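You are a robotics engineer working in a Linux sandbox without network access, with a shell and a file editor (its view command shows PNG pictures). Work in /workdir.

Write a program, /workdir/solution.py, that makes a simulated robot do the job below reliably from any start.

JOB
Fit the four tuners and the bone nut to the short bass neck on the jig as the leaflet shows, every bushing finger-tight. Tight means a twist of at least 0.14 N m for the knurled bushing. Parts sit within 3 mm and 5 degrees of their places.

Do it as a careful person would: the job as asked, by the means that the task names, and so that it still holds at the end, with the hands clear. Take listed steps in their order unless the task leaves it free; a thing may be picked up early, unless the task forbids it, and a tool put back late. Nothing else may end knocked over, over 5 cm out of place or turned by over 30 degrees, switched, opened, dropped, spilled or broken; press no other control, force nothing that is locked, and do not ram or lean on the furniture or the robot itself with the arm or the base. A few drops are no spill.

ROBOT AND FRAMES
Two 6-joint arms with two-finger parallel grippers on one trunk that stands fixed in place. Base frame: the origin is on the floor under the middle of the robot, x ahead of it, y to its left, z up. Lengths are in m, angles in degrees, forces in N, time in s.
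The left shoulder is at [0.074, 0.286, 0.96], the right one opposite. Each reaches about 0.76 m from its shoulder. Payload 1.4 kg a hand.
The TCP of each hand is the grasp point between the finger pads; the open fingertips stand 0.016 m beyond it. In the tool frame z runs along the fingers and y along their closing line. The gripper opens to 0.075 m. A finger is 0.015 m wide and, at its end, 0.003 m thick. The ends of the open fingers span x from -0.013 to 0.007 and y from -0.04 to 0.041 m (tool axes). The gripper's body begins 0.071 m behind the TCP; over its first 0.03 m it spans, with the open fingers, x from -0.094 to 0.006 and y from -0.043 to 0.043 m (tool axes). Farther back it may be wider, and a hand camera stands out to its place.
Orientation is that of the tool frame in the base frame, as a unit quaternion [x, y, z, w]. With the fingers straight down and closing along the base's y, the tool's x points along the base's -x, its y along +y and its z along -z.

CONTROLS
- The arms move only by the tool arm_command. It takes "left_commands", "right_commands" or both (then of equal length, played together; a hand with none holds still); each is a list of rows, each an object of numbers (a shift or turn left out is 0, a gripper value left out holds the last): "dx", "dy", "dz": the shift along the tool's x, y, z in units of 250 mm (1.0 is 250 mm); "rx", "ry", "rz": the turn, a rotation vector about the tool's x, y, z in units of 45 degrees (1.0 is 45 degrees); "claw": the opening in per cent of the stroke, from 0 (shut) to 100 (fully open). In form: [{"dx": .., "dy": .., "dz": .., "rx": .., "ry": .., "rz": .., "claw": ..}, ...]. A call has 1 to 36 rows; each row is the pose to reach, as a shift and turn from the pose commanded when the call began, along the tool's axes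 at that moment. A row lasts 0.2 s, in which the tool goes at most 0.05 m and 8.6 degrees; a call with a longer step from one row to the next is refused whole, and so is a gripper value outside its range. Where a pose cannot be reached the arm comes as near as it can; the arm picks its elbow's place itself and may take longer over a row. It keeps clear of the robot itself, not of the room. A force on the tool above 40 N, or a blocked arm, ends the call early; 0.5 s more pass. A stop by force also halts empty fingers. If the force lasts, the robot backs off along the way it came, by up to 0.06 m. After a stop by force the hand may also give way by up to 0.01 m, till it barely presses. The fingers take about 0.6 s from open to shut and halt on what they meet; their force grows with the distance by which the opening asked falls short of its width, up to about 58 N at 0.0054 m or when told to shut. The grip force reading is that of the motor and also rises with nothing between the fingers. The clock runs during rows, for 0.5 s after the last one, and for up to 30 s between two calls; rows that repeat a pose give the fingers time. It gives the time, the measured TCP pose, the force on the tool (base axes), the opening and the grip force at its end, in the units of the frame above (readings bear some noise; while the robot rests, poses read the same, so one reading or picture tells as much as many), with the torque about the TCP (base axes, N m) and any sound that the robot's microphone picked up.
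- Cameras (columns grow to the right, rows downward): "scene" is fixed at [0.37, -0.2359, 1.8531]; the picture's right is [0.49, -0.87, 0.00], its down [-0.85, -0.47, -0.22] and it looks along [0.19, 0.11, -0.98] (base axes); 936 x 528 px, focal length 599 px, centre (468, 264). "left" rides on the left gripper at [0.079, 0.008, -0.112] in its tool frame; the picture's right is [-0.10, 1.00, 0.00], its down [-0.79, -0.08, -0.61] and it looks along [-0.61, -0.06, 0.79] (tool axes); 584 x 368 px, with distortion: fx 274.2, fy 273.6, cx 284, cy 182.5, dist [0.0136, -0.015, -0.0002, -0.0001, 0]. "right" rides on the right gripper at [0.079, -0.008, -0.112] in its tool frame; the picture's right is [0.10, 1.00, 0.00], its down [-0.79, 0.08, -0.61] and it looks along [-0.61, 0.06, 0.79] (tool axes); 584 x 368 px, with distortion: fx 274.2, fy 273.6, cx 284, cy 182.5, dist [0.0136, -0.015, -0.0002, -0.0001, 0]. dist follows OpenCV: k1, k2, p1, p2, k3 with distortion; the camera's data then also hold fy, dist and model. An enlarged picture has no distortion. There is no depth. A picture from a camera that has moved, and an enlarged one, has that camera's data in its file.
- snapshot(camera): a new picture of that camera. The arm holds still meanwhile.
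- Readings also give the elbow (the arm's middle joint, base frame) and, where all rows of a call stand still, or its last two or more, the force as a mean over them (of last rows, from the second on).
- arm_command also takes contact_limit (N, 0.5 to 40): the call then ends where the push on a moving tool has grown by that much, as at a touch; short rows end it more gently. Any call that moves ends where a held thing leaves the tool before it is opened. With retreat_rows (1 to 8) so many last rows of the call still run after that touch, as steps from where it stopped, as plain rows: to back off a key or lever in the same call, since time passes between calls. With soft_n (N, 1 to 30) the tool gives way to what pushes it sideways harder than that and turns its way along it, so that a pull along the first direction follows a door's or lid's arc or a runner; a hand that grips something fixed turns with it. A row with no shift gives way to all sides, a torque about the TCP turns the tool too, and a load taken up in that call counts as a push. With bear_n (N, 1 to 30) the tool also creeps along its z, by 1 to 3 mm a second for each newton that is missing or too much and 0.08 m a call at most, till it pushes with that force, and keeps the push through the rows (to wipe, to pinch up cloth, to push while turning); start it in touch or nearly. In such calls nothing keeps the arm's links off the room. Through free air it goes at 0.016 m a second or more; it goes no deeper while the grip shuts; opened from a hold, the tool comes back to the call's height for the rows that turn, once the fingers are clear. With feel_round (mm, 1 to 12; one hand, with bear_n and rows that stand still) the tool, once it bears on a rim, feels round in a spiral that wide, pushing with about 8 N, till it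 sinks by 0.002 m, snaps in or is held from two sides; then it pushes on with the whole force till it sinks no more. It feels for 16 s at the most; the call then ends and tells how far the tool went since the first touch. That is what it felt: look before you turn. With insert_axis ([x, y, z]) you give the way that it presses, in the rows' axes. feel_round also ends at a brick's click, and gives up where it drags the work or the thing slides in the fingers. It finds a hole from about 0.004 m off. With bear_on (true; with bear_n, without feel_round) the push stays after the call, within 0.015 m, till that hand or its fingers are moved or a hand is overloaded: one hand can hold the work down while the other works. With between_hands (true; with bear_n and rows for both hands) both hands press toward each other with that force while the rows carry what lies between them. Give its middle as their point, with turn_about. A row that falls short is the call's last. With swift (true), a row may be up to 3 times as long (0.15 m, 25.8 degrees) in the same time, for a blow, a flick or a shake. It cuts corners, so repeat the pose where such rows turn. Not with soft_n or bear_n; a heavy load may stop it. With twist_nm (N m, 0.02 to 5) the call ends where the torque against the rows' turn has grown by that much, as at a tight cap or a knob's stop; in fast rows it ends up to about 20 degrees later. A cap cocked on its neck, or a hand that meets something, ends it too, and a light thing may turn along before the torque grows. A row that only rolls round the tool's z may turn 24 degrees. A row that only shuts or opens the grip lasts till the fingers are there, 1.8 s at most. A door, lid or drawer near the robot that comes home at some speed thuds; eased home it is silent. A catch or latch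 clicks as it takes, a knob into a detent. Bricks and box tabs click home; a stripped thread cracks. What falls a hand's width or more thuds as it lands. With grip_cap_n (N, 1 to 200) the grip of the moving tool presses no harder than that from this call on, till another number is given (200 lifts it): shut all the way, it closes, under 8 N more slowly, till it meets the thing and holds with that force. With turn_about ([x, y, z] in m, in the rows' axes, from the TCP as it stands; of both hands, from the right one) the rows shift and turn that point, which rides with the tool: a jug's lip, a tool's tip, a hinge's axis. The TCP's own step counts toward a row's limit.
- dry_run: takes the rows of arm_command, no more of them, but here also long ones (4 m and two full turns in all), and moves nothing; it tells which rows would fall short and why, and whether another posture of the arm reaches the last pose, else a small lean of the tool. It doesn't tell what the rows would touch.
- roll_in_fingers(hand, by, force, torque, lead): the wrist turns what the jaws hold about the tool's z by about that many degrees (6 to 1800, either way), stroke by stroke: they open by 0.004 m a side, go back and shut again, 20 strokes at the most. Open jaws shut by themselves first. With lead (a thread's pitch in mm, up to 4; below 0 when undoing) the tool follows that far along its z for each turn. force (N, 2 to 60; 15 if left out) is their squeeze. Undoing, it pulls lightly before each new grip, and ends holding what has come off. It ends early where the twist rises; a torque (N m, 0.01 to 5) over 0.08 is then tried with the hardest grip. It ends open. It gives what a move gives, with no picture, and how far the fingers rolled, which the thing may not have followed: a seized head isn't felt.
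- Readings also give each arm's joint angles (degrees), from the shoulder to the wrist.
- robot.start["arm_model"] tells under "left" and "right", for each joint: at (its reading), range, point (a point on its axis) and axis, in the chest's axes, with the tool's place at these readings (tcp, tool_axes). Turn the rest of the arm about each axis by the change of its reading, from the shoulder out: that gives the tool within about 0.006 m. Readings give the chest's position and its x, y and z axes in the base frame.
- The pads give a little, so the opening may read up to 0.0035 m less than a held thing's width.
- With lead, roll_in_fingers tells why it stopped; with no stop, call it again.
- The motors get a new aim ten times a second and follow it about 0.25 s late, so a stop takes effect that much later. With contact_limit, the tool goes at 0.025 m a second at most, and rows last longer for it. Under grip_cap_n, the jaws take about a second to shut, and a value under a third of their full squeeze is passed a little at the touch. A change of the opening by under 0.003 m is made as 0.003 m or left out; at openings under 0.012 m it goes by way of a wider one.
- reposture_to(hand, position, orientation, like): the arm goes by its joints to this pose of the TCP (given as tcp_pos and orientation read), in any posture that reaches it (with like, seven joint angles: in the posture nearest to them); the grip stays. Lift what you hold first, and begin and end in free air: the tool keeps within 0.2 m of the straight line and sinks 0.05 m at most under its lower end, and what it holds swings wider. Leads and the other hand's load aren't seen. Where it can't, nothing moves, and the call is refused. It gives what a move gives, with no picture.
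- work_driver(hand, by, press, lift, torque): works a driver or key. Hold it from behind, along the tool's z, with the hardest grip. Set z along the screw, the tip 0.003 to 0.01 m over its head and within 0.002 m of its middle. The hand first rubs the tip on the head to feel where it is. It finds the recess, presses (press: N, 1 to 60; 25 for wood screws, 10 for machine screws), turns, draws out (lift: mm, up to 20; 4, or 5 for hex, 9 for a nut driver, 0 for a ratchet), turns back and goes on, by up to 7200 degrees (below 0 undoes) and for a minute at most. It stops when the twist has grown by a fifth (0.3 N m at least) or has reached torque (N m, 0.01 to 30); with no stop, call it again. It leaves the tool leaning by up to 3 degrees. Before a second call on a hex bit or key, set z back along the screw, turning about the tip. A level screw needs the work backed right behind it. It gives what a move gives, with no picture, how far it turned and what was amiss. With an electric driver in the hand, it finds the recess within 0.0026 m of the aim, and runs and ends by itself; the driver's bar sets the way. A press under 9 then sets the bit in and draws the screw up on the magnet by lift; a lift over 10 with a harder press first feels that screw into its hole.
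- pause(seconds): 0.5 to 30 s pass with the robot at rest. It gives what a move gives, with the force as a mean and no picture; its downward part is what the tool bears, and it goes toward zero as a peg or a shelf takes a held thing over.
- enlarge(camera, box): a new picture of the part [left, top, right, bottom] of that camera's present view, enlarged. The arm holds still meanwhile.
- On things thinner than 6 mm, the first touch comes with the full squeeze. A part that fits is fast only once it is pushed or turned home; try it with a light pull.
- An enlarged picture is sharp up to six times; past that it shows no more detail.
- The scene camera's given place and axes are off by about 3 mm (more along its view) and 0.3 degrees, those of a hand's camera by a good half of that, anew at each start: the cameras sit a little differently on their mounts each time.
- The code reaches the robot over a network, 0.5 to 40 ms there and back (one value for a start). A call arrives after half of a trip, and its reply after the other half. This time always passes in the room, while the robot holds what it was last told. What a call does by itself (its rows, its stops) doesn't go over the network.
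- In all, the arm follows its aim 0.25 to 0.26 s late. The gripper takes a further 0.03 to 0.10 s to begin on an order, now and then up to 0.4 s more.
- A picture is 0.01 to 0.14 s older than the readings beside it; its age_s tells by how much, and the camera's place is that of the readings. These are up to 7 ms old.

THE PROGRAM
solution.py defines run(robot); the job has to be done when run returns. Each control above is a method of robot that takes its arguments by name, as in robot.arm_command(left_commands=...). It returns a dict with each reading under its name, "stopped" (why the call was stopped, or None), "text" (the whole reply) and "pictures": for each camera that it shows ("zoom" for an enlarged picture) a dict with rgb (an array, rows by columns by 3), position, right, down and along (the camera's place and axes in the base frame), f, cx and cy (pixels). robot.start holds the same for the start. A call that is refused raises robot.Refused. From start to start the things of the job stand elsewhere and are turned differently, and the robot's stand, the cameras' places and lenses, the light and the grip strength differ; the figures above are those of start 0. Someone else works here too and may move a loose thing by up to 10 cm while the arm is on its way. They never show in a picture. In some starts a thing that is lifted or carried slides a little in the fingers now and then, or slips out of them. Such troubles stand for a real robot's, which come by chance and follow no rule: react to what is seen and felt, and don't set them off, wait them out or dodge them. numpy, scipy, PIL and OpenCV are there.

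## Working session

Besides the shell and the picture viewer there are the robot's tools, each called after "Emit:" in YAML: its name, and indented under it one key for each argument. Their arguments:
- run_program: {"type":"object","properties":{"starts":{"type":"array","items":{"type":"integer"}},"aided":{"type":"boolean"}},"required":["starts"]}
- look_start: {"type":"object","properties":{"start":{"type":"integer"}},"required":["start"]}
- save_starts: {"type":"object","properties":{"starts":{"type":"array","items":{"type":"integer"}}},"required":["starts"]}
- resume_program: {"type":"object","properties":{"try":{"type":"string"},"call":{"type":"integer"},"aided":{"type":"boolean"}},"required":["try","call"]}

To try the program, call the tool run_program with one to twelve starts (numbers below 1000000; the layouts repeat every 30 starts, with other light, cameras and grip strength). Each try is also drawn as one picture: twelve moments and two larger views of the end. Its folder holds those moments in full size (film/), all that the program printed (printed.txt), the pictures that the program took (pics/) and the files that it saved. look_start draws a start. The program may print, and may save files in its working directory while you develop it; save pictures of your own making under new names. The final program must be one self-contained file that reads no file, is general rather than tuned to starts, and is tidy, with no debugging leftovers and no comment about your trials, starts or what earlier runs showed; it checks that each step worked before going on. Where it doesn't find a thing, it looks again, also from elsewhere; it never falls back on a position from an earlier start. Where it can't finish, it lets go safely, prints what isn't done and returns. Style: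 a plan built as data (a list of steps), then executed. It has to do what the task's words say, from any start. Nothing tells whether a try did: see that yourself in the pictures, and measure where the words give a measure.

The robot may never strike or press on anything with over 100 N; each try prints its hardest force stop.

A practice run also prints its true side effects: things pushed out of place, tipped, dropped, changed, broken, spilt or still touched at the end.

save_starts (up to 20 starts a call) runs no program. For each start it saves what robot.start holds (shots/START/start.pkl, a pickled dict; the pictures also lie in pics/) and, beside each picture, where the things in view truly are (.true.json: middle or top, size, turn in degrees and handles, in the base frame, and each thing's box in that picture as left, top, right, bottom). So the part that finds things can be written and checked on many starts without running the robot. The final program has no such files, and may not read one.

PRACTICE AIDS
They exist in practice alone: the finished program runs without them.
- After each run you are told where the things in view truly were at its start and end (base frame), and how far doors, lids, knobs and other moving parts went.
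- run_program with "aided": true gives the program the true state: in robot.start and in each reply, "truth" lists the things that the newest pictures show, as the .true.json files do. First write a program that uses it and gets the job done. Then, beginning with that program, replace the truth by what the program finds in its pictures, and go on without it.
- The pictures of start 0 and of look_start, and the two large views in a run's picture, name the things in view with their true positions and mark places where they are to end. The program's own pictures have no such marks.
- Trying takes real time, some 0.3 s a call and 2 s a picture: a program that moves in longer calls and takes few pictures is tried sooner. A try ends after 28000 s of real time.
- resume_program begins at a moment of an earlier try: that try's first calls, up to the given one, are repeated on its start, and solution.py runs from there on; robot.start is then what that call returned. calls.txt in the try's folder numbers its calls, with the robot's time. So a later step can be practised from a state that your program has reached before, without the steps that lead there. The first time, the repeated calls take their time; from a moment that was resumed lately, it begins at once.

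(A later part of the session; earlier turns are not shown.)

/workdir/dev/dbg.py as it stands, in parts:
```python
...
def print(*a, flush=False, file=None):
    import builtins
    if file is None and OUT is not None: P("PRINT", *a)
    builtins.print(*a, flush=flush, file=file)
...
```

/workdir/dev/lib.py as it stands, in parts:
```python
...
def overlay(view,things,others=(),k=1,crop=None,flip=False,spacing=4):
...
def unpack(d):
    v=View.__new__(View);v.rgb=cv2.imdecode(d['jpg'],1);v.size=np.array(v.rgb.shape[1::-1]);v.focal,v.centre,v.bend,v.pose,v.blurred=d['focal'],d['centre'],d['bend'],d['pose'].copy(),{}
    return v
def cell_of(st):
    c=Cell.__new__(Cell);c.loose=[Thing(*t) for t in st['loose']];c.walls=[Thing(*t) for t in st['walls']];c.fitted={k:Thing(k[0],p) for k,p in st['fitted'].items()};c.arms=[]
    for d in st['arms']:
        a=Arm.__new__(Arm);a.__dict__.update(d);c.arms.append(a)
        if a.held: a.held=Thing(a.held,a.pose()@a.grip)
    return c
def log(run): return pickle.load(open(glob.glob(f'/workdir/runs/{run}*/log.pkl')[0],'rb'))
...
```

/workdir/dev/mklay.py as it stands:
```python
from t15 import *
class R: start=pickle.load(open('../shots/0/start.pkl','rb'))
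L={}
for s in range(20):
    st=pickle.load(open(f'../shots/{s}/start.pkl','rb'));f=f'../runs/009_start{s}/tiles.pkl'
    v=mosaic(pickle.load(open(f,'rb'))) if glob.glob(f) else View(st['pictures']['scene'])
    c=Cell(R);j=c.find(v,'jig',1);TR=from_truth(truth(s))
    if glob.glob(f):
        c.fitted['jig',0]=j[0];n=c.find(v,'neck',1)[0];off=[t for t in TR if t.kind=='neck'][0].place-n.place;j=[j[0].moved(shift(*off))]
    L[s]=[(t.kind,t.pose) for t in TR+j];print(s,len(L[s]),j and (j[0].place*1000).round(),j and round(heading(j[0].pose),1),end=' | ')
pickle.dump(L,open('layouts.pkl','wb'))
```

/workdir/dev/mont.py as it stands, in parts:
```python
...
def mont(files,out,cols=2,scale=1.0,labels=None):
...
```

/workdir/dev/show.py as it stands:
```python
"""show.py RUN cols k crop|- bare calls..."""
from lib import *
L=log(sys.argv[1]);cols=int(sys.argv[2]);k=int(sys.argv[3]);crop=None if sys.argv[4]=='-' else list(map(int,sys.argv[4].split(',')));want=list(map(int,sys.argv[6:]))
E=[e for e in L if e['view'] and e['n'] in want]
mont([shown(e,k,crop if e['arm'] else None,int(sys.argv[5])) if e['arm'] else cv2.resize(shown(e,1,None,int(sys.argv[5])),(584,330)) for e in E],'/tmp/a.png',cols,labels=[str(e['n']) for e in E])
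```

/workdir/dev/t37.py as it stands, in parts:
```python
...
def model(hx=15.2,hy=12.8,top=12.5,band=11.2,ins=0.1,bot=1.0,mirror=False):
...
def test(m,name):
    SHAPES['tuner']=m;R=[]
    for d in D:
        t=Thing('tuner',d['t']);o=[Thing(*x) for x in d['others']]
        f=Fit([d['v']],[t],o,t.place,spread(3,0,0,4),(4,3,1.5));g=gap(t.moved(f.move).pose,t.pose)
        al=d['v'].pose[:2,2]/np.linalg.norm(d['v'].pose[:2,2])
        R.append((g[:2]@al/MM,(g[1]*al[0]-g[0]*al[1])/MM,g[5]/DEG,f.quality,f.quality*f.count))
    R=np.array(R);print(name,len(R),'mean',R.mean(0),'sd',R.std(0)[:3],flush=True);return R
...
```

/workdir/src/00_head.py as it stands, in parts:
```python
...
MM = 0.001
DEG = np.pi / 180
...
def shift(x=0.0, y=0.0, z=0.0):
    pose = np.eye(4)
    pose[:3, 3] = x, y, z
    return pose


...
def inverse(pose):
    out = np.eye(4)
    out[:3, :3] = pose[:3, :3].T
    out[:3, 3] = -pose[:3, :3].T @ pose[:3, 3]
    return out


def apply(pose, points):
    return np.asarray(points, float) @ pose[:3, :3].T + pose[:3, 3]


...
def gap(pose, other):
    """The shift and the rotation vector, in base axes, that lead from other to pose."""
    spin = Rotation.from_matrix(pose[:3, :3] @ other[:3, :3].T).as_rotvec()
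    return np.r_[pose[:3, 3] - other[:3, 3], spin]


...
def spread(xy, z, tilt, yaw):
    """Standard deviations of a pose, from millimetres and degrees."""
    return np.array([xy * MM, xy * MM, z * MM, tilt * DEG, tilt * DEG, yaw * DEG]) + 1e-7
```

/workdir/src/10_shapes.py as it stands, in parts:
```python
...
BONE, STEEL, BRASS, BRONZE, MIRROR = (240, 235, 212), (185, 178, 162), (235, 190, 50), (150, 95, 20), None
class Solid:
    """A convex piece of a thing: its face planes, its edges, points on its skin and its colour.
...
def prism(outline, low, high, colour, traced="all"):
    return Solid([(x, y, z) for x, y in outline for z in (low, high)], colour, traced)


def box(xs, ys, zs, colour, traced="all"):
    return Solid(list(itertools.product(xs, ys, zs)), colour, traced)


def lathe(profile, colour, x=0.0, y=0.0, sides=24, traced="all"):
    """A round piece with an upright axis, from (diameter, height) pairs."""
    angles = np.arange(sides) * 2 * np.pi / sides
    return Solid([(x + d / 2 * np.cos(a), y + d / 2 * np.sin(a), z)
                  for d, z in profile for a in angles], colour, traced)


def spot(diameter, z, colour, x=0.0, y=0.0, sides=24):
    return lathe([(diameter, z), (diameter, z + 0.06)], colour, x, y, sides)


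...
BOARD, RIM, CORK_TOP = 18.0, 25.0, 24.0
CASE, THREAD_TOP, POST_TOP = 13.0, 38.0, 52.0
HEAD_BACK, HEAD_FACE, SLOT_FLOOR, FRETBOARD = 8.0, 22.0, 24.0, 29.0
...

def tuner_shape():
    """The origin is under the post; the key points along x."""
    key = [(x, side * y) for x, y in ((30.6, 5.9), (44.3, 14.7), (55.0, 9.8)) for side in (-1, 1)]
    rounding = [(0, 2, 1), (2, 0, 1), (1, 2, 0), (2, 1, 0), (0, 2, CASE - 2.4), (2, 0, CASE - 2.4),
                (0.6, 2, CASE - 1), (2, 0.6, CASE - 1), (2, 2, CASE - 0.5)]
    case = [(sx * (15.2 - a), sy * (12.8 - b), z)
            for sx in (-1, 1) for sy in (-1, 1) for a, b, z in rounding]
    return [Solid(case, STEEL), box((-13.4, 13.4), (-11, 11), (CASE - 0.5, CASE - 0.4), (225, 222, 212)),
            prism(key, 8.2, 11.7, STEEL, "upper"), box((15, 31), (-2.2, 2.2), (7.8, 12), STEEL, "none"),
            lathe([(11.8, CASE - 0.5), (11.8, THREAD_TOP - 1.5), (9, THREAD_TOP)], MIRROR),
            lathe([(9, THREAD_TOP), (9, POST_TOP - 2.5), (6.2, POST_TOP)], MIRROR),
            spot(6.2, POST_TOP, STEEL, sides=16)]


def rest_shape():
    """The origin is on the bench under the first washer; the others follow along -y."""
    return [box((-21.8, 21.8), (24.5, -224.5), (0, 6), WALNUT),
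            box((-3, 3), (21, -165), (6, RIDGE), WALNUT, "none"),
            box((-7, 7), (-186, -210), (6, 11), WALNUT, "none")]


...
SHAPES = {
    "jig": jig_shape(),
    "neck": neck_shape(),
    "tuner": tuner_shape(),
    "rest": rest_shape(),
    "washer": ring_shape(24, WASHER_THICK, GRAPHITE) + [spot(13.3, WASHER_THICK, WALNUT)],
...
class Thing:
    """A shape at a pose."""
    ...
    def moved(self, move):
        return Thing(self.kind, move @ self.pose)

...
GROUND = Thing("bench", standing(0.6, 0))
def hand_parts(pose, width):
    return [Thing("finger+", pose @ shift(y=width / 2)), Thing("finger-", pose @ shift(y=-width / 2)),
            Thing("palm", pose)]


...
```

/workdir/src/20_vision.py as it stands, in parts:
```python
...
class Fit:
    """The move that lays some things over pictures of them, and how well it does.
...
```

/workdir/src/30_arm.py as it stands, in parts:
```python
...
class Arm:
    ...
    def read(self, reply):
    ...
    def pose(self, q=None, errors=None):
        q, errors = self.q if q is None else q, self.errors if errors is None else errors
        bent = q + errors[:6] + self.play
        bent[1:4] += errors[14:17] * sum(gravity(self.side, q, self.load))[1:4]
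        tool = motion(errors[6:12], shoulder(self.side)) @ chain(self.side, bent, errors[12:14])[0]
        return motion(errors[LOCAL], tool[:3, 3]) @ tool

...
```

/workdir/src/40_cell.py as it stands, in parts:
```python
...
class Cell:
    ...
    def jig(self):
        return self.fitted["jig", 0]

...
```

```bash
cd /workdir; cut -c1-170 runs/025_start3/log.txt; cd dev; cat > t38.py <<'EOF'
from t37 import *
L=[e for e in log('025_start3') if e['tag']=='hzoom']
ims=[]
for e in L[:3:2]:
    c=cell_of(e['state']);a=c.arms[0];v=unpack(e['view']);hand=hand_parts(a.pose(),a.width)
    print(apply(inverse(c.jig.pose),a.held.place)/MM, gap(a.held.pose,c.jig.pose)[3:]/DEG, v.size)
    ims.append(overlay(v,[],[],1,None,True))
    SHAPES['tuner']=model(top=14,band=12.5,bot=1.5);t=Thing('tuner',shift(0.0021,0,-0.0008)@a.held.pose)
    ims.append(overlay(v,[t,c.jig]+hand,[GROUND],1,None,True,6))
ims=[cv2.resize(i,None,fx=1.4,fy=1.4) for i in ims]
mont(ims,'/tmp/a.png',2)
EOF
python t38.py
```

```text
[104 0s] resumed 024_start3 103 off 1.00
[105 0s] look l [0.1 0.1 0.1 0.  0.  0. ] q 0.75 n 824 cpu 0.2
[107 0s] zoom [584 372] [1097.9 1097.9] [291.9 360.3] [0. 0. 0. 0. 0. 0.]
[108 0s] look l [ 0.   0.   0.1  0.   0.  -0. ] q 0.76 n 819 cpu 0.2
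[110 0s] zoom [584 372] [1097.9 1097.9] [279.9 180. ] [0. 0. 0. 0. 0. 0.]
[112 122s] look l [-0.2 -0.1 -0.1 -0.   0.  -0. ] q 0.75 n 784 cpu 0.3
[114 122s] zoom [584 372] [1097.9 1097.9] [287.8 356.2] [ 0.  0.  0.  0.  0. -0.]
[115 122s] look l [-0.1 -0.  -0.  -0.  -0.   0. ] q 0.75 n 780 cpu 0.2
[117 122s] zoom [584 372] [1097.9 1097.9] [275.9 175.9] [ 0.   0.  -0.1  0.   0.   0. ]
[-2.81 -0.07 19.11] [ 1.39  1.1  -0.36] [584 372]
[-4.03 -0.23 39.04] [ 1.5   0.65 -0.35] [584 372]
```

View /tmp/a.png

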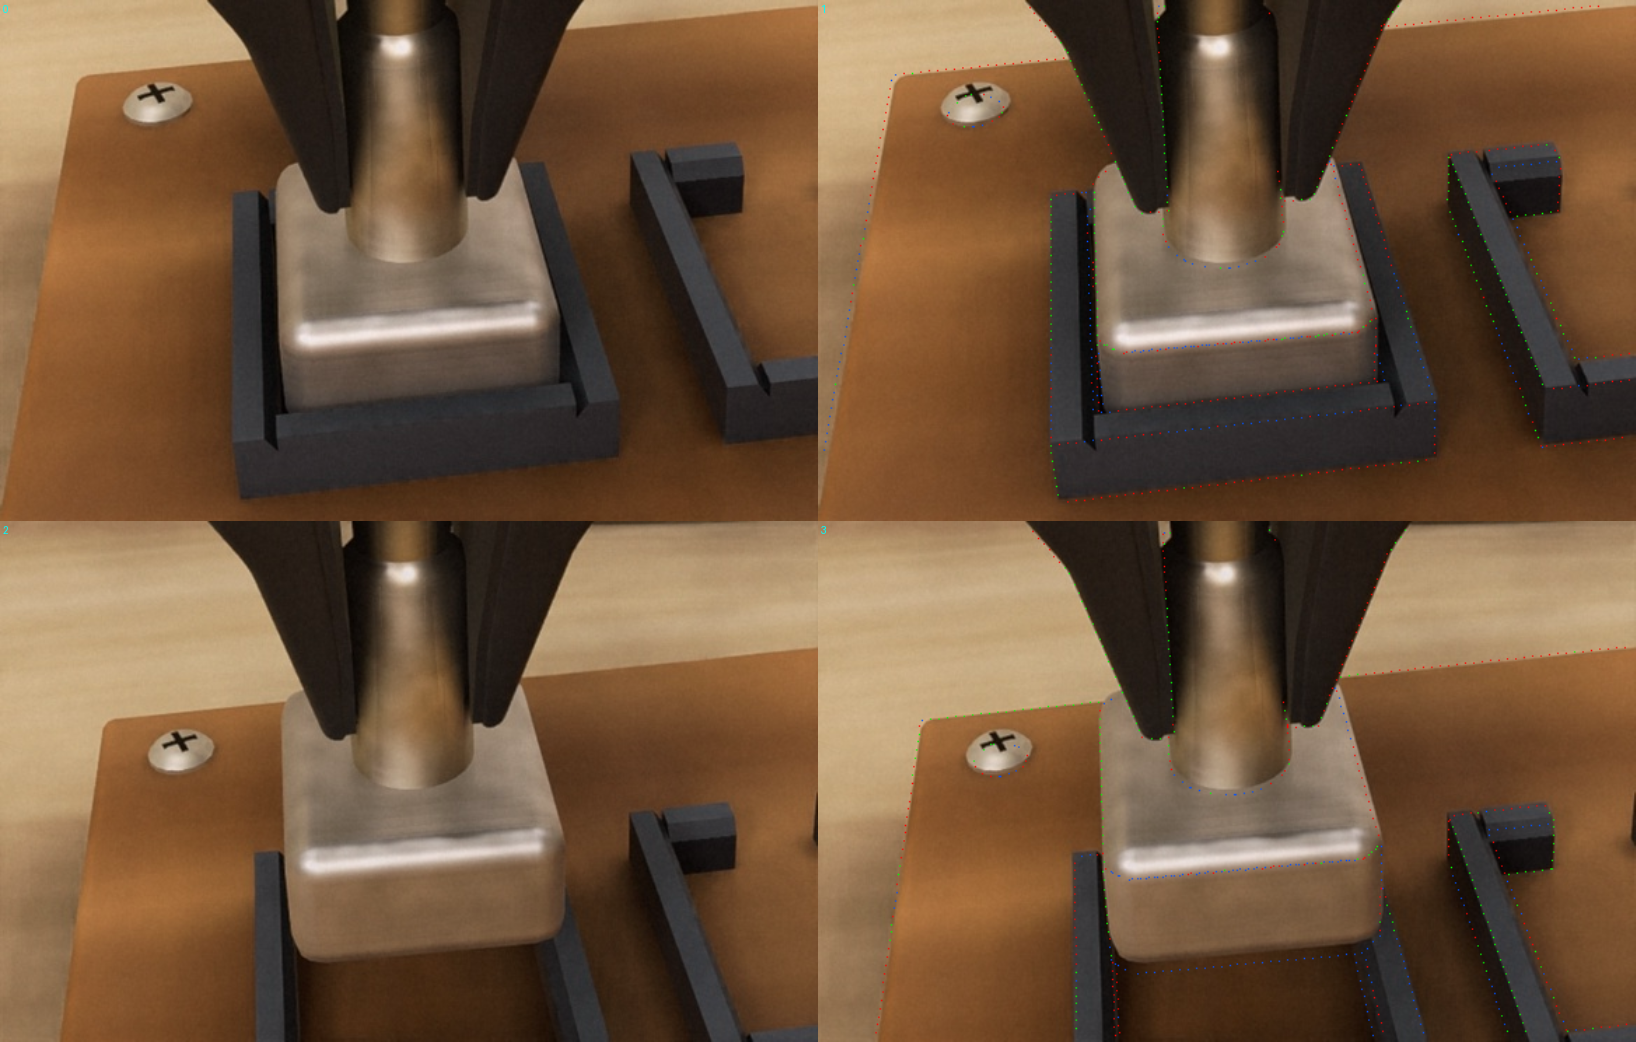

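```bash
cd /workdir/dev; cat > t39.py <<'EOF'
from t37 import *
L=[e for e in log('025_start3') if e['tag']=='hzoom']
Z=[]
for pair in (L[:2],L[2:]):
    c=cell_of(pair[0]['state']);a=c.arms[0];vs=[unpack(e['view']) for e in pair];Z.append((c,a,vs))
def ztest(m,name):
    SHAPES['tuner']=m;out=[]
    for c,a,vs in Z:
        t=Thing('tuner',shift(0.002)@a.held.pose);f=Fit(vs,[t],hand_parts(a.pose(),a.width)+[c.jig,GROUND],t.place,spread(2,2,1,1),(8,4,2,1.5))
        p=t.moved(f.move).pose;out.append('%s %s q%.2f'%(apply(inverse(c.jig.pose),p[:3,3])/MM,gap(p,c.jig.pose)[3:]/DEG,f.quality))
    print(name,*out)
base=dict(top=14,band=12.5,bot=1.5,hx=15,hy=12.7,mirror=True)
ztest(model(**base),'base')
for k,vals in dict(top=(13.5,14.5),band=(12,13),bot=(1,2),hx=(14.5,15.5),hy=(12.4,13)).items():
    for x in vals: ztest(model(**{**base,k:x}),'%s=%s'%(k,x))
# camera poses without the tuners
for d in D:
    o=[Thing(*x) for x in d['others']];A=[x for x in o if x.kind in('jig','neck','rest','bushing','nut','washer')];H=[x for x in o if x not in A]
    f=Fit([d['v']],A,H,d['v'].pose[:3,3],spread(1,1,.3,.3),(3,1.5));d['v'].pose=inverse(f.move)@d['v'].pose
test(tuner_shape(),'old')
test(model(**base),'new');test(model(**{**base,'mirror':False}),'new steel')
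for k,vals in dict(band=(12,13),bot=(1,2),hx=(14.5,15.5),hy=(12.4,13)).items():
    for x in vals: test(model(**{**base,k:x}),'%s=%s'%(k,x))
EOF
python t39.py
```

```text
base [-0.77 -0.5  19.1 ] [ 0.81  0.66 -0.29] q0.73 [-1.37 -0.81 38.48] [ 0.9   0.37 -0.43] q0.62
top=13.5 [-0.78 -0.53 18.97] [ 0.78  0.93 -0.37] q0.68 [-1.15 -0.73 38.87] [ 0.95 -0.76 -0.23] q0.66
top=14.5 [-0.77 -0.55 18.9 ] [ 0.77  1.07 -0.42] q0.67 [-1.3  -0.78 38.63] [ 0.91 -0.07 -0.34] q0.58
band=12 [ 0.32 -0.77 18.52] [ 0.59  0.94 -0.45] q0.68 [-0.34 -1.06 37.94] [ 0.74  0.67 -0.62] q0.64
band=13 [-2.09 -0.2  19.7 ] [ 1.07  0.63 -0.36] q0.75 [-2.51 -0.52 39.1 ] [ 1.14  0.06 -0.32] q0.62
bot=1 [-0.76 -0.52 19.01] [ 0.79  0.81 -0.33] q0.74 [-1.41 -0.8  38.51] [ 0.91  0.37 -0.44] q0.61
bot=2 [-0.77 -0.5  19.08] [ 0.81  0.66 -0.28] q0.73 [-1.39 -0.8  38.48] [ 0.9   0.39 -0.48] q0.69
hx=14.5 [-1.78 -0.35 19.64] [ 0.9   0.43 -0.23] q0.71 [-2.17 -0.64 39.17] [ 1.   -0.45 -0.22] q0.67
hx=15.5 [ 0.13 -0.63 18.56] [ 0.74  1.   -0.4 ] q0.71 [-0.35 -0.88 38.23] [ 0.88 -0.02 -0.39] q0.59
hy=12.4 [-0.88 -0.86 19.09] [ 0.37  0.81 -0.44] q0.67 [-1.36 -1.12 38.69] [ 0.5  -0.11 -0.45] q0.60
hy=13 [-0.61 -0.25 18.8 ] [ 1.15  1.05 -0.31] q0.81 [-1.43 -0.45 38.49] [ 1.33  0.45 -0.41] q0.70
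old 51 mean [-0.73 -0.01 -0.09  0.55 81.74] sd [0.87 0.37 0.45]
new 51 mean [ 0.64  0.02  0.13  0.59 80.71] sd [0.72 0.35 0.45]
new steel 51 mean [ 0.55  0.07  0.15  0.54 74.25] sd [0.72 0.34 0.44]
band=12 51 mean [ 1.    0.05  0.22  0.58 79.45] sd [0.64 0.37 0.48]
band=13 51 mean [ 0.25  0.03  0.08  0.58 79.44] sd [0.74 0.38 0.46]
bot=1 51 mean [ 0.65  0.03  0.16  0.58 79.81] sd [0.76 0.39 0.46]
bot=2 51 mean [ 0.63  0.03  0.15  0.59 81.25] sd [0.71 0.34 0.43]
hx=14.5 51 mean [ 0.41  0.04  0.14  0.59 80.8 ] sd [0.69 0.32 0.45]
hx=15.5 51 mean [ 0.89  0.07  0.1   0.57 78.25] sd [0.76 0.36 0.48]
hy=12.4 51 mean [ 0.53  0.04  0.15  0.59 80.13] sd [0.75 0.27 0.41]
hy=13 51 mean [ 0.72  0.06  0.17  0.58 79.96] sd [0.7  0.42 0.5 ]
```

```bash
cd /workdir; python - <<'EOF'
import re
s=open('src/10_shapes.py').read()
a=s.index('def tuner_shape');b=s.index('def rest_shape')
s=s[:a]+'''def tuner_shape():
    """The origin is under the post; the key points along x."""
    def rounded(*corners):
        return [(sx * (15.0 - a), sy * (12.9 - b), z) for sx in (-1, 1) for sy in (-1, 1) for a, b, z in corners]

    key = [(x, side * y) for x, y in ((30.6, 5.9), (44.3, 14.7), (55.0, 9.8)) for side in (-1, 1)]
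    return [Solid(rounded((2, 2, 0), (0, 2, 2), (2, 0, 2), (0, 2, CASE - 1.3), (2, 0, CASE - 1.3)), MIRROR),
            Solid(rounded((0.1, 2, CASE - 1.3), (2, 0.1, CASE - 1.3), (2, 2, CASE)), (225, 222, 212)),
            prism(key, 8.2, 11.7, STEEL, "upper"), box((15, 31), (-2.2, 2.2), (7.8, 12), STEEL, "none"),
            lathe([(11.8, CASE), (11.8, THREAD_TOP - 1.5), (9, THREAD_TOP)], MIRROR),
            lathe([(9, THREAD_TOP), (9, POST_TOP - 2.5), (6.2, POST_TOP)], MIRROR),
            spot(6.2, POST_TOP, STEEL, sides=16)]


'''+s[b:]
s=s.replace('CASE, THREAD_TOP, POST_TOP = 13.0','CASE, THREAD_TOP, POST_TOP = 14.0')
open('src/10_shapes.py','w').write(s)
EOF
grep -n "STEP the neck" runs/024_start0/log.txt; awk '/STEP the neck/{f=1} f' runs/024_start0/log.txt | cut -c1-170 | head -75; grep -l "survey\|layouts" dev/t*.py dev/mklay.py
```

```text
173:[204 309s] STEP the neck over the posts
[204 309s] STEP the neck over the posts
[204 309s] LEG neck right y -285 cant 26 lean 35 roll 6 width 42.7 cost 3.1 cpu 4.6
[207 326s] look r [ 2.8  0.2  1.8 -0.5 -1.7 -0.4] q 0.83 n 897 cpu 0.7
[209 329s] look r [ 0.7  0.3  0.6 -0.3  0.1  0.1] q 0.85 n 907 cpu 0.5
[211 332s] look r [ 0.7 -0.5  0.7  0.2 -0.2 -0.1] q 0.86 n 671 cpu 0.5
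[211 332s] LEG neck right y -285 cant 26 lean 35 roll 6 width 42.7 cost 3.2 cpu 4.5
[213 342s] look r [ 0.4  0.9 -0.1 -0.3  0.1 -0.1] q 0.74 n 901 cpu 0.3
[213 342s]  refit neck [-0.   0.2  0.   0.   0.   0. ] q 0.80 n 251 at [-112.1  -41.     0. ]
[214 343s]  settle [-0.9  0.1 -0.6  0.1  0.2  0. ]
[216 345s] look r [ 0.4  0.3  0.1 -0.1 -0.   0.1] q 0.77 n 764 cpu 0.3
[219 348s]  settle [ 1.8 -2.  -1.7  0.2 -0.1 -0.2] -> [ 0.6 -1.2 -0.2  0.6  0.7  0.4] 3 steps 
[220 351s]  fingers 0.0 -> 44.0  58 N
[222 352s] look r [-0.2 -0.7 -0.1 -0.   0.  -0.1] q 0.78 n 523 cpu 0.4
[223 352s]  refit neck [-3.4  0.5 -0.6  0.1  0.2  0. ] q 0.89 n 944 at [-111.4  -41.1   30.1]
[223 352s]   head [-112.2  -40.7    5.8    0.2   -0.7   -0.5] w 44.0 F [2.4, 0.0, -5.1] lag [-0.2 -2.9 -0.2 -1.5 -0.7 -0.6]
[225 355s] look r [-0.6 -0.5 -0.1  0.   0.1 -0.1] q 0.76 n 431 cpu 0.2
[226 355s]  refit neck [-0.6  0.5 -0.3 -0.  -0.2  0.1] q 0.93 n 994 at [-112.5  -41.4   84.4]
[226 355s]   head [-113.3  -40.9   60.2    0.2   -0.3   -0.5] w 44.0 F [0.1, 0.9, -5.0] lag [ 0.1 -3.  -2.  -1.8 -0.7 -0.6]
[228 359s] look r [ 0.   0.3 -0.1  0.2 -0.1  0. ] q 0.36 n 65 cpu 0.5
[228 359s] PRINT the neck over the posts: the right camera does not show what it should
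[230 362s] look r [ 0.8  0.2  1.2 -0.1 -0.   0. ] q 0.76 n 464 cpu 0.3
[230 362s]  refit neck [-0.  -0.2  0.6  0.1  0.1 -0. ] q 0.75 n 211 at [-108.2  -41.2   23.2]
[231 363s]  settle [ 3.6  1.4 -8.2  0.4 -1.4  0.2] -> [ 0.8 -0.3 -7.1  0.   0.1 -0.3] 1 steps 
[232 366s]  press [ -6.2  -0.6 -18.3  -0.3   1.8   0. ] of 22.1 F [0.4, 0.6, -1.3] part [601.8 123.8   1.7]
[234 368s]  fingers 60.0 -> 60.2  0 N
[245 376s] SURVEY [('washer', 4), ('bushing', 4), ('neck', 1), ('rest', 1), ('nut', 1)]
[245 376s] LEG neck right y -285 cant 26 lean 35 roll 6 width 42.7 cost 3.1 cpu 4.6
[247 391s] look r [-1.1  1.8 -1.  -0.1  0.   0.1] q 0.74 n 910 cpu 0.2
[247 391s]  refit neck [ 0.6 -0.   0.   0.   0.  -0. ] q 0.82 n 245 at [-110.9  -40.     0. ]
[249 394s]  settle [ 3.7 -0.   2.   0.2 -0.3  0.2] -> [ 0.1 -0.8 -0.1  0.   0.8  0.2] 1 steps 
[251 395s] look r [ 0.8 -0.8  0.  -0.   0.   0.1] q 0.76 n 769 cpu 0.2
[253 398s]  settle [ 4.7 -0.5 -1.3  0.3 -0.2  0.1] -> [-0.3 -0.5 -0.7 -0.1  1.   0.5] 2 steps 
[254 400s]  fingers 0.0 -> 44.0  58 N
[256 402s] look r [-0.3 -0.4 -0.3 -0.   0.1 -0.1] q 0.77 n 518 cpu 0.2
[257 402s]  refit neck [-3.1 -0.9 -0.5 -0.8 -1.7  0.2] q 0.66 n 940 at [-112.5  -41.3   26.9]
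[257 402s]   head [-113.2  -40.7    3.7   -0.6   -2.1   -0.2] w 44.0 F [2.1, 0.2, -5.3] lag [-0.1 -3.  -0.2 -1.6 -0.8 -0.6]
[259 404s] look r [-0.3 -0.4 -0.1  0.   0.1 -0.1] q 0.76 n 407 cpu 0.2
[260 404s]  refit neck [-0.7  0.8 -1.3  0.7  2.1 -0.1] q 0.90 n 986 at [-113.9  -38.2   80.6]
[260 404s]   head [-114.1  -37.7   55.7    0.8    2.    -0.3] w 44.0 F [0.0, 0.1, -5.3] lag [-0.3 -3.1 -2.  -1.5 -1.6  0. ]
[262 408s] look r [ 0.1 -0.1  0.1  0.1 -0.1 -0. ] q 0.34 n 63 cpu 0.5
[262 408s] PRINT the neck over the posts: the right camera does not show what it should
[264 411s] look r [ 0.7 -1.   0.5 -0.  -0.1 -0. ] q 0.75 n 566 cpu 0.4
[264 411s]  refit neck [-0.  -0.2  0.3  0.1  0.1 -0. ] q 0.86 n 235 at [-111.5  -41.3   12.9]
[265 412s]  settle [ 5.1  2.1  2.1  0.3 -1.4  0.1] -> [-1.   0.7  1.3 -0.1  0.2 -0. ] 1 steps 
[266 415s]  press [ -3.5  -1.5 -10.8  -0.2   1.2  -0.1] of 13.7 F [-3.3, 0.5, -1.0] part [605.9 122.5   1.6]
[268 417s]  fingers 60.0 -> 60.2  0 N
[279 425s] SURVEY [('washer', 4), ('bushing', 4), ('neck', 1), ('rest', 1), ('nut', 1)]
[279 425s] LEG neck right y -300 cant 24 lean 35 roll 6 width 43.4 cost 3.1 cpu 4.3
[281 440s] look r [-1.   1.9 -0.6 -0.   0.1  0.1] q 0.75 n 855 cpu 0.2
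[281 440s]  refit neck [ 0.6 -0.   0.   0.   0.  -0. ] q 0.82 n 243 at [-108.1  -40.3    0. ]
[285 445s]  settle [ 0.2 -2.4  2.4 -0.1 -0.6 -0.2] -> [ 0.9 -0.1  1.4  0.7 -0.7 -0.1] 3 steps 
[287 446s] look r [ 0.4 -0.4 -0.4  0.   0.1  0. ] q 0.78 n 700 cpu 0.2
[288 448s]  settle [ 0.6  1.3 -2.1  0.  -0.1  0. ] -> [ 0.7  0.3 -0.2 -0.2 -0.2 -0.1] 1 steps 
[289 450s]  fingers 0.0 -> 44.8  58 N
[291 452s] look r [ 0.  -0.2  0.  -0.  -0.  -0. ] q 0.78 n 543 cpu 0.2
[292 452s]  refit neck [-3.5 -0.5 -0.5 -0.8 -2.2  0.4] q 0.64 n 923 at [-109.8  -41.3   28.5]
[292 452s]   head [-110.6  -40.7    5.2   -0.7   -2.4   -0.2] w 44.8 F [4.0, 0.5, -4.9] lag [-0.1 -3.1  0.2 -2.1 -1.3 -0.4]
[294 454s] look r [-0.3 -0.3  0.   0.   0.  -0. ] q 0.74 n 452 cpu 0.2
[295 454s]  refit neck [-0.5  0.8 -0.9  0.8  2.3 -0.2] q 0.93 n 962 at [-113.   -37.1   84.5]
[295 454s]   head [-113.3  -36.7   59.2    1.1    2.    -0.4] w 44.8 F [-0.1, -0.2, -5.5] lag [-0.3 -2.9 -2.4 -1.1 -1.9  0.1]
[297 458s] look r [ 0.1 -0.   0.3  0.1 -0.1 -0. ] q 0.00 n 0 cpu 0.3
[297 458s] PRINT the neck over the posts: the right camera does not show what it should
[299 460s] look r [ 0.2 -0.   0.4 -0.1 -0.   0. ] q 0.77 n 586 cpu 0.3
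[299 460s]  refit neck [-0.  -0.   0.2  0.   0.2  0. ] q 0.89 n 206 at [-110.2  -38.6   17.6]
[300 462s]  settle [ 8.1 -1.  -2.6  0.2 -1.9 -0.1] -> [ 0.6 -1.5 -8.4  0.  -0.3 -0. ] 1 steps 
[301 464s]  press [ -6.7  -1.1 -20.   -0.3   2.2  -0. ] of 23.4 F [-1.5, -0.1, -1.4] part [606.1 124.8   1.2]
[303 467s]  fingers 60.8 -> 60.8  0 N
[314 474s] SURVEY [('washer', 4), ('bushing', 4), ('neck', 1), ('rest', 1), ('nut', 1)]
[314 474s] LEG neck right y -300 cant 24 lean 35 roll 6 width 43.4 cost 3.1 cpu 4.0
[316 489s] look r [-0.6  1.4 -0.4 -0.   0.   0.1] q 0.74 n 868 cpu 0.2
[316 489s]  refit neck [ 0.5 -0.   0.   0.   0.  -0. ] q 0.81 n 249 at [-108.3  -38.9    0. ]
[317 490s]  settle [ 1.7 -1.3  1.7  0.  -0.6 -0.1]
[319 492s] look r [ 0.4 -0.4 -0.3  0.   0.   0. ] q 0.78 n 732 cpu 0.2
[322 495s]  settle [ 2.5 -2.  -1.7  0.1 -0.5 -0.2] -> [-0.1  1.4 -0.9  1.   0.   0.4] 3 steps 
[323 498s]  fingers 0.0 -> 44.8  58 N
dev/t19.py
dev/t20.py
dev/t22.py
dev/t34.py
dev/t35.py
dev/t37.py
dev/mklay.py
```

```bash
cd /workdir/dev; python show.py 024_start0 3 1 - 0 222 225 228 262 297 226; cat t34.py t35.py mklay.py
```

```text
from lib import *
LAY=pickle.load(open('layouts.pkl','rb'))
class R: pass
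for n in sorted(LAY):
    r=R();r.start=pickle.load(open(f'/workdir/shots/{n}/start.pkl','rb'))
    c=Cell(r);L=LAY[n];c.fitted['jig',0]=[Thing(*t) for t in L if t[0]=='jig'][0]
    c.walls=[Thing('rear',c.jig.pose)]
    c.fitted['neck',0]=Thing('neck',c.jig.pose@shift(z=.024))
    for i in range(4):
        c.fitted['tuner',i]=Thing('tuner',on_post(c,i,BOARD));c.fitted['washer',i]=Thing('washer',on_post(c,i,FACE));c.fitted['bushing',i]=Thing('bushing',on_post(c,i,53.5))
    out=[]
    for i in (0,3):
        b=c.fitted['bushing',i];keep=c.fitted.pop(('tuner',i))
        c.fitted['tuner',i]=keep
        for arm in c.arms:
            lean,yaws=sweep(c,arm,b)
            if yaws:
                Q=np.array([arm.solve(b.pose@pinch(y,lean,2)) for y in yaws])
                out.append('%d%s lean %d yaw %d..%d (%d) elbow %.0f/%.0f/%.0f'%(i,arm.name[0],lean,yaws[0],yaws[-1],yaws[0]-yaws[-1],Q[0,2],Q[:,2].max(),Q[-1,2]))
    print(n,c.jig.place[:2],' | '.join(out))
from lib import *
LAY=pickle.load(open('layouts.pkl','rb'))
class R: pass
n=16
r=R();r.start=pickle.load(open(f'/workdir/shots/{n}/start.pkl','rb'))
c=Cell(r);L=LAY[n];c.fitted['jig',0]=[Thing(*t) for t in L if t[0]=='jig'][0]
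c.walls=[Thing('rear',c.jig.pose)]
c.fitted['neck',0]=Thing('neck',c.jig.pose@shift(z=.024))
for i in range(4): c.fitted['tuner',i]=Thing('tuner',on_post(c,i,BOARD))
arm=c.arms[0]
q0=arm.lifted(arm.solve(standing(.528,-.19)@pinch(-48,48,2)),.02);q1=arm.lifted(arm.solve(on_post(c,2,70)@pinch(-48,48,2)),.024)
print(q0,q1);rel=c.relief(.012);P=hand_skin(STROKE)
for level in (.8,.85,.9,.95):
    e=[np.clip(arm.lifted(q,max(level-arm.pose(q)[2,3],0)),*LIMITS) for q in (q0,q1)]
    Q=np.linspace(*e,8);print(level,e[0],e[1],[round(rel.headroom(apply(arm.pose(q),P))*1e3) for q in Q],[round(apply(arm.pose(q),P)[:,0].max()*1e3) for q in Q])
from t15 import *
class R: start=pickle.load(open('../shots/0/start.pkl','rb'))
L={}
for s in range(20):
    st=pickle.load(open(f'../shots/{s}/start.pkl','rb'));f=f'../runs/009_start{s}/tiles.pkl'
    v=mosaic(pickle.load(open(f,'rb'))) if glob.glob(f) else View(st['pictures']['scene'])
    c=Cell(R);j=c.find(v,'jig',1);TR=from_truth(truth(s))
    if glob.glob(f):
        c.fitted['jig',0]=j[0];n=c.find(v,'neck',1)[0];off=[t for t in TR if t.kind=='neck'][0].place-n.place;j=[j[0].moved(shift(*off))]
    L[s]=[(t.kind,t.pose) for t in TR+j];print(s,len(L[s]),j and (j[0].place*1000).round(),j and round(heading(j[0].pose),1),end=' | ')
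pickle.dump(L,open('layouts.pkl','wb'))
```

View /tmp/a.png

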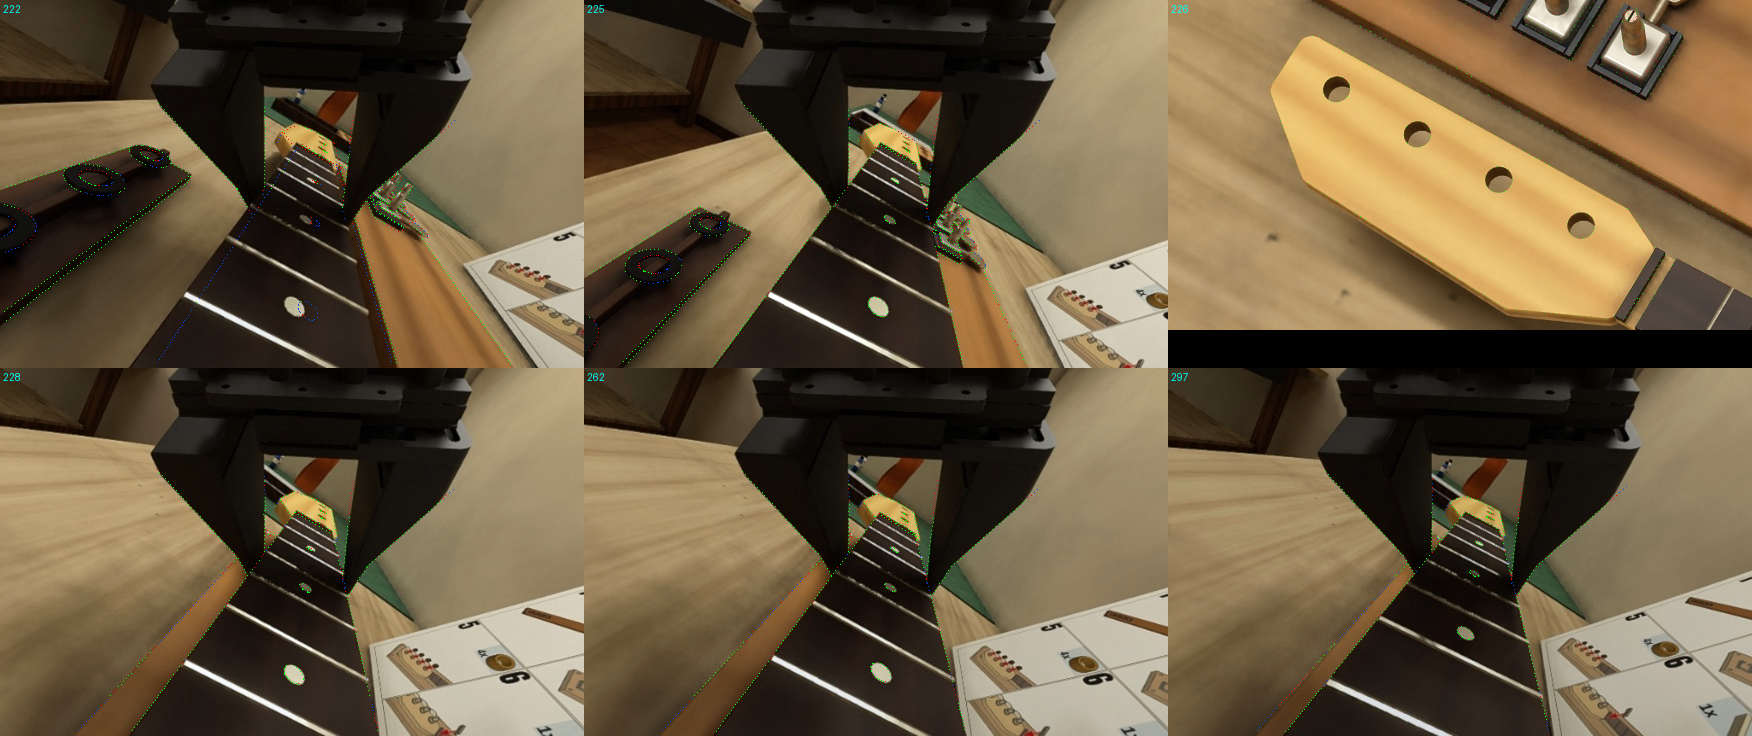

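```bash
cd /workdir; awk '/STEP the neck/{f=1} /STEP washer 1/{f=0} f' runs/024_start2/log.txt | cut -c1-200 | grep -v "look" | head -50; echo; awk '/STEP the neck/{f=1} /STEP washer 1/{f=0} f' runs/024_start9/log.txt | cut -c1-150 | grep  "head\|LEG\|press\|fingers" ; echo; awk '/STEP the neck/{f=1} /STEP washer 1/{f=0} f' runs/024_start3/log.txt | cut -c1-150 | grep  "head\|LEG\|press\|fingers"; echo; grep -B22 -A4 "not where it was" runs/024_start9/log.txt | cut -c1-150
```

```text
[285 363s] STEP the neck over the posts
[285 363s] LEG neck left y -300 cant 22 lean -25 roll 2 width 43.6 cost 1.4 cpu 3.3
[287 370s]  refit neck [ 0.2 -0.1 -0.  -0.   0.  -0. ] q 0.72 n 227 at [-113.5   22.    -0. ]
[290 374s]  settle [-2.2  4.7 -3.3  0.3  0.6  0.3] -> [-0.6  0.5 -1.7 -0.6  0.1 -0.1] 2 steps 
[295 379s]  settle [-0.3  0.1 -3.3 -0.2  0.3 -0.4] -> [ 0.6 -0.2 -0.1 -0.4  0.6  0.1] 3 steps 
[296 382s]  fingers 0.0 -> 44.9  58 N
[299 383s]  refit neck [-3.9  0.4 -1.2  0.   0.5  0.1] q 0.80 n 1056 at [-113.3   21.9   24.4]
[299 383s]   head [-112.    22.5    0.7   -0.3   -0.2    1. ] w 44.9 F [0.4, -1.1, -5.1] lag [ 0.  -3.1 -1.1 -1.6  0.2 -0.3]
[300 386s]   ! stopped in row 7 (left hand): the held thing left the tool; the commanded pose is now the measured one []
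[300 386s]   HALT time_s: 385.7 | left_tcp_pos: [0.5554, 0.0801, 0.8929] | left_orientation: [0.668, 0.656, 0.007, 0.351] | left_ft_force: [-0.4, 0.6, -0.8] | left_mean force: [-0.05, -0.02, -0.75] | 
[300 386s] PRINT the neck over the posts: the left arm was stopped: stopped in row 7 (left hand): the held thing left the tool; the commanded pose is now the measured one
[302 388s]  fingers 12.0 -> 12.1  0 N
[314 396s] SURVEY [('washer', 4), ('bushing', 4), ('neck', 1), ('rest', 1), ('nut', 1)]
[314 396s] LEG neck left y -300 cant 22 lean -25 roll 2 width 43.6 cost 1.4 cpu 3.4
[316 411s]  refit neck [ 0.3  0.2 -0.  -0.   0.   0. ] q 0.67 n 226 at [-89.9  18.6  -0. ]
[318 413s]  settle [-2.3  1.   0.4 -0.   0.3  0. ] -> [-1.8  0.9  0.1 -0.1  0.2  0.1] 1 steps 
[321 416s]  settle [-2.  -1.8 -3.3 -0.1  0.3 -0.1] -> [-0.7 -0.7 -0.1  0.2 -0.1  0.1] 1 steps 
[322 418s]  fingers 0.0 -> 44.9  57 N
[325 420s]  refit neck [-3.4 -0.1 -2.   0.1  0.8  0. ] q 0.82 n 1055 at [-88.   17.9  26.1]
[325 420s]   head [-86.7  18.4   2.5  -0.4  -0.3   1. ] w 44.9 F [1.7, -0.7, -4.5] lag [-0.  -2.9 -0.4 -1.5  0.  -0.3]
[328 423s]  refit neck [-0.  -0.3 -0.3 -0.1  0.3 -0. ] q 0.83 n 966 at [-87.   17.5  81.9]
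[328 423s]   head [-85.8  18.   58.7  -0.6  -0.4   1. ] w 44.9 F [-0.5, 0.2, -5.2] lag [ 0.1 -3.1 -2.3 -1.3  0.2 -0.5]
[331 426s]  refit neck [-0.1 -0.6  1.1  0.3 -0.4  0.1] q 0.74 n 1004 at [ 4.  -4.5 91.1]
[331 426s]   head [ 3.4 -4.6 66.   1.  -3.3 -0.2] w 44.9 F [-6.0, 1.0, -3.3] lag [-0.5 -0.1 -1.9 -1.9  0.2 -1.1]
[336 432s]  settle [  2.7   2.2 -18.   -1.1  -1.5   0.2] -> [-1.8 -0.2 -2.9 -0.6 -0.4 -0.2] 5 steps FAILED
[338 432s]  refit neck [-0.6  0.7  0.8  0.2 -0.1  0.2] q 0.77 n 1097 at [ 4.5 -0.1 77. ]
[338 432s]   head [ 4.6 -0.3 51.4  1.3 -3.   0.4] w 44.9 F [0.4, 0.5, -4.4] lag [-0.  -2.3 -0.8 -3.2  0.5  0.1]
[343 438s]  settle [-1.3 -1.  -3.4 -0.8 -0.3 -0.3] -> [-0.5 -0.1 -0.3 -0.2 -0.9  0. ] 5 steps FAILED
[345 438s]  refit neck [ 0.  -1.3 -1.8 -0.  -0.  -0.1] q 0.69 n 1106 at [ 3.2 -2.1 71.5]
[345 438s]   head [ 2.8 -2.2 46.6  0.8 -2.2 -0.1] w 44.9 F [3.9, -0.4, -3.0] lag [-0.  -2.2 -0.4 -3.  -0.1 -0.5]
[346 440s]  settle [-0.6  1.4  1.4 -0.1 -0.7  0.2] -> [-0.3  0.2 -0.1 -0.5 -0.6 -0. ] 1 steps 
[348 440s]  refit neck [ 0.5  0.1  1.2 -0.  -0.1 -0. ] q 0.78 n 1110 at [ 3.7 -1.1 74.7]
[348 440s]   head [ 3.4 -1.2 49.4  1.  -2.5  0.1] w 44.9 F [-3.7, 1.3, -4.0] lag [-0.1 -2.  -1.1 -3.   0.5 -0.5]
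[348 440s]  settle [-0.6  0.1 -1.4 -0.5 -0.6 -0. ]
[349 443s]  press [ -3.9   1.7 -19.7   0.7   1.7   0. ] of 24.4 F [-1.5, 0.2, -2.7] part [660.3 364.8  57.9]
[351 443s]  refit neck [-0.  -0.  -0.2 -0.1 -0.1  0. ] q 0.77 n 1147 at [-1.   0.8 57.8]
[351 443s]   head [-1.   0.6 31.9  1.6 -0.9  0. ] w 44.9 F [-1.5, 0.2, -2.7] lag [-0.2  0.2 -1.4 -2.7 -0.  -0.4]
[353 443s]  refit neck [ 0.   0.  -0.3 -0.1  0.  -0. ] q 0.79 n 1114 at [-0.9  0.8 57.6]
[353 443s]   head [-1.   0.6 31.7  1.6 -0.9  0. ] w 44.9 F [-1.5, 0.2, -2.7] lag [-0.2  0.2 -1.4 -2.7 -0.  -0.4]
[356 446s]  refit neck [ 1.8  0.2 -5.9 -1.   0.3 -0.3] q 0.75 n 1010 at [ 0.1  0.1 25.1]
[356 446s]   head [ 0.3  0.1  0.6  0.4 -0.4  0.2] w 44.9 F [-6.1, 2.4, -1.3] lag [-0.1  0.5 -1.6 -3.2 -0.2 -1. ]
[358 449s]  fingers 58.1 -> 57.7  0 N
[360 451s]  refit neck [ 1.8 -0.6  0.4 -0.2  0.3 -0.3] q 0.70 n 225 at [ 1.8 -0.6 24.4]

[604 749s] LEG neck right y -315 cant 24 lean 35 roll 10 width 44.1 cost 5.5 cpu 4.4
[611 772s] LEG neck right y -315 cant 24 lean 35 roll 10 width 44.1 cost 5.9 cpu 4.5
[625 795s]  fingers 0.0 -> 45.4  55 N
[628 797s]   head [-105.6    0.1    3.5    0.2    0.6    0.1] w 45.4 F [3.8, 1.9, -5.6] lag [ 0.1 -3.7  0.4 -2.7 -1.  -0.2]
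[631 800s]   head [-103.     1.3   63.3    0.5   -0.4    0.1] w 45.4 F [-0.4, -0.7, -5.3] lag [ 0.2 -3.9 -1.  -2.8  0.  -0.3]
[634 803s]   head [ -0.5   4.   70.2   1.7 -11.1   0.3] w 45.4 F [-5.8, -1.9, -2.6] lag [-0.2  0.9 -4.  -1.7 -0.8 -1. ]
[640 808s]   head [  2.7   0.9  51.1   0.7 -11.2  -0. ] w 45.4 F [2.0, 1.8, -4.1] lag [-0.  -2.2 -1.4 -2.5 -0.8 -0.4]
[641 810s]  press [ -3.9  -1.7 -22.7  -0.6   1.8  -0. ] of 26.1 F [-3.0, -0.4, -2.2] part [713.  257.7  49.5]
[643 810s]   head [-1.1 -0.9 25.2  0.1 -9.3 -0.1] w 45.4 F [-3.0, -0.4, -2.2] lag [-0.  -0.  -1.4 -3.7 -0.8 -0.4]
[645 813s]  fingers 58.6 -> 58.3  0 N

[519 600s] LEG neck left y -300 cant 12 lean -15 roll 2 width 43.8 cost 0.5 cpu 1.2
[527 613s]  fingers 0.0 -> 44.6  53 N
[530 615s]   head [-111.4   -6.1    0.2   -0.5   -0.8    0.9] w 44.6 F [-0.3, -0.2, -5.2] lag [ 0.1 -2.9 -1.1 -0.9  0.3 -0.1]
[533 617s]   head [-110.3   -6.7   58.1   -0.2    0.1    0.9] w 44.6 F [-0.7, 0.0, -5.2] lag [ 0.  -3.  -1.4 -0.9  0.3 -0.2]
[536 620s]   head [ 0.5 -0.6 62.3  1.1 -2.2 -0.2] w 44.6 F [-5.8, 2.1, -3.8] lag [-0.1 -0.5 -0.7 -1.7  0.3 -0.5]
[539 622s]   head [ 4.4 -2.  51.4  0.8 -3.1 -0.2] w 44.6 F [0.0, -0.1, -3.6] lag [ 0.  -1.7  0.4 -2.7  1.  -0.2]
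[540 625s]  press [ -5.7   2.1 -27.5   1.    2.6  -0. ] of 26.4 F [-4.6, 0.9, -3.6] part [611.2 410.   53.3]
[542 625s]   head [-2.   0.6 26.6  1.8 -0.6 -0.2] w 44.6 F [-4.6, 0.9, -3.6] lag [ 0.  -0.6 -0.2 -1.8  0.3 -0.2]
[544 625s]   head [-1.9  0.7 26.4  1.8 -0.7 -0.2] w 44.6 F [-4.6, 0.9, -3.6] lag [ 0.  -0.6 -0.2 -1.8  0.3 -0.2]
[547 627s]   head [-0.2  0.1 -0.5 -0.  -0.3 -0.3] w 44.6 F [-5.7, 2.0, 0.8] lag [-0.1  0.2  0.1 -2.9  0.2 -0.6]
[549 631s]  fingers 58.3 -> 58.7  0 N

[468 581s]  press [ 3.1 -0.8 -7.1 -0.1 -0.3 -0. ] of 13.5 F [0.0, 0.3, 1.5] part [717.3 122.1  24.4]
[469 581s] look l [ 0.1 -0.2  0.5  0.  -0.  -0. ] q 0.66 n 787 cpu 0.2
[469 581s]  refit tuner [ 0.   0.1 -0.   0.1 -0.1 -0.1] q 0.57 n 126 at [   4.1 -136.7   24.8]
[471 582s] look l [-0.4 -0.2 -0.7  0.   0.  -0. ] q 0.66 n 819 cpu 0.4
[471 582s]  refit tuner [ 0.   0.1  0.   0.1 -0.1 -0. ] q 0.58 n 126 at [   2.1 -136.    26. ]
[474 586s]  settle [-0.   0.4  5.  -0.1 -0.7  1. ] -> [-0.3  0.1  2.4  0.3 -0.8  0.4] 3 steps 
[475 586s] look l [ 0.  -0.5  0.2 -0.   0.   0. ] q 0.66 n 775 cpu 0.4
[475 586s]  refit tuner [-0.   0.1  0.   0.1 -0.  -0.1] q 0.58 n 126 at [   3.  -136.2   28.8]
[475 586s]  settle [-0.2  0.5  2.2  0.2 -0.9  0.5]
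[476 589s]  press [ 0.4 -0.1 -4.6 -0.   0.  -0. ] of 10.8 F [-4.4, 1.5, 1.4] part [716.6 122.3  24.2]
[477 589s] look l [ 0.2 -0.2  0.5  0.  -0.   0. ] q 0.65 n 796 cpu 0.2
[477 589s]  refit tuner [-0.1  0.   0.   0.   0.  -0. ] q 0.56 n 125 at [   3.5 -136.6   24.8]
[478 591s] PRINT tuner 4 in its pocket: the tuner does not go into its place
[480 594s] look l [-0.2 -0.2  0.1  0.1  0.1 -0.4] q 0.82 n 978 cpu 0.4
[480 594s]  refit tuner [-0.  -0.   0.1 -0.   0.  -0.1] q 0.63 n 124 at [-235.  -207.7   22.3]
[480 594s]  settle [ 1.9 -0.6 -7.3 -0.8 -1.5  0.5]
[481 596s]  press [ -5.6   2.5 -20.9   1.3   2.2  -0.1] of 22.3 F [-1.4, 0.5, 1.1] part [471.4  54.1   1.3]
[483 599s]  fingers 26.8 -> 27.0  0 N
[494 606s] SURVEY [('washer', 4), ('bushing', 4), ('neck', 1), ('rest', 1), ('tuner', 1), ('nut', 1)]
[494 606s] LEG tuner left 468,57 y-33 l48 -> 707,126 y-18 l48 w 11.8 tilt 0.0 last cost 1.0 cpu 2.2
[496 620s] look l [-0.5 -0.6 -0.4 -0.   0.1 -0.1] q 0.73 n 1194 cpu 0.3
[496 620s]  refit tuner [0. 0. 0. 0. 0. 0.] q 0.18 n 153 at [-240.1 -205.4   -0. ]
[496 620s] PRINT tuner 4 in its pocket: the tuner is not where it was
[498 623s]  fingers 45.8 -> 46.1  0 N
[509 630s] SURVEY [('washer', 4), ('bushing', 4), ('neck', 1), ('rest', 1), ('tuner', 1), ('nut', 1)]
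[509 630s] LEG tuner left 429,90 y-33 l48 -> 707,126 y-18 l48 w 11.8 tilt 0.0 last cost 1.0 cpu 2.1
[511 643s] look l [-0.3 -0.5  0.  -0.  -0.  -0. ] q 0.80 n 1153 cpu 0.4
```

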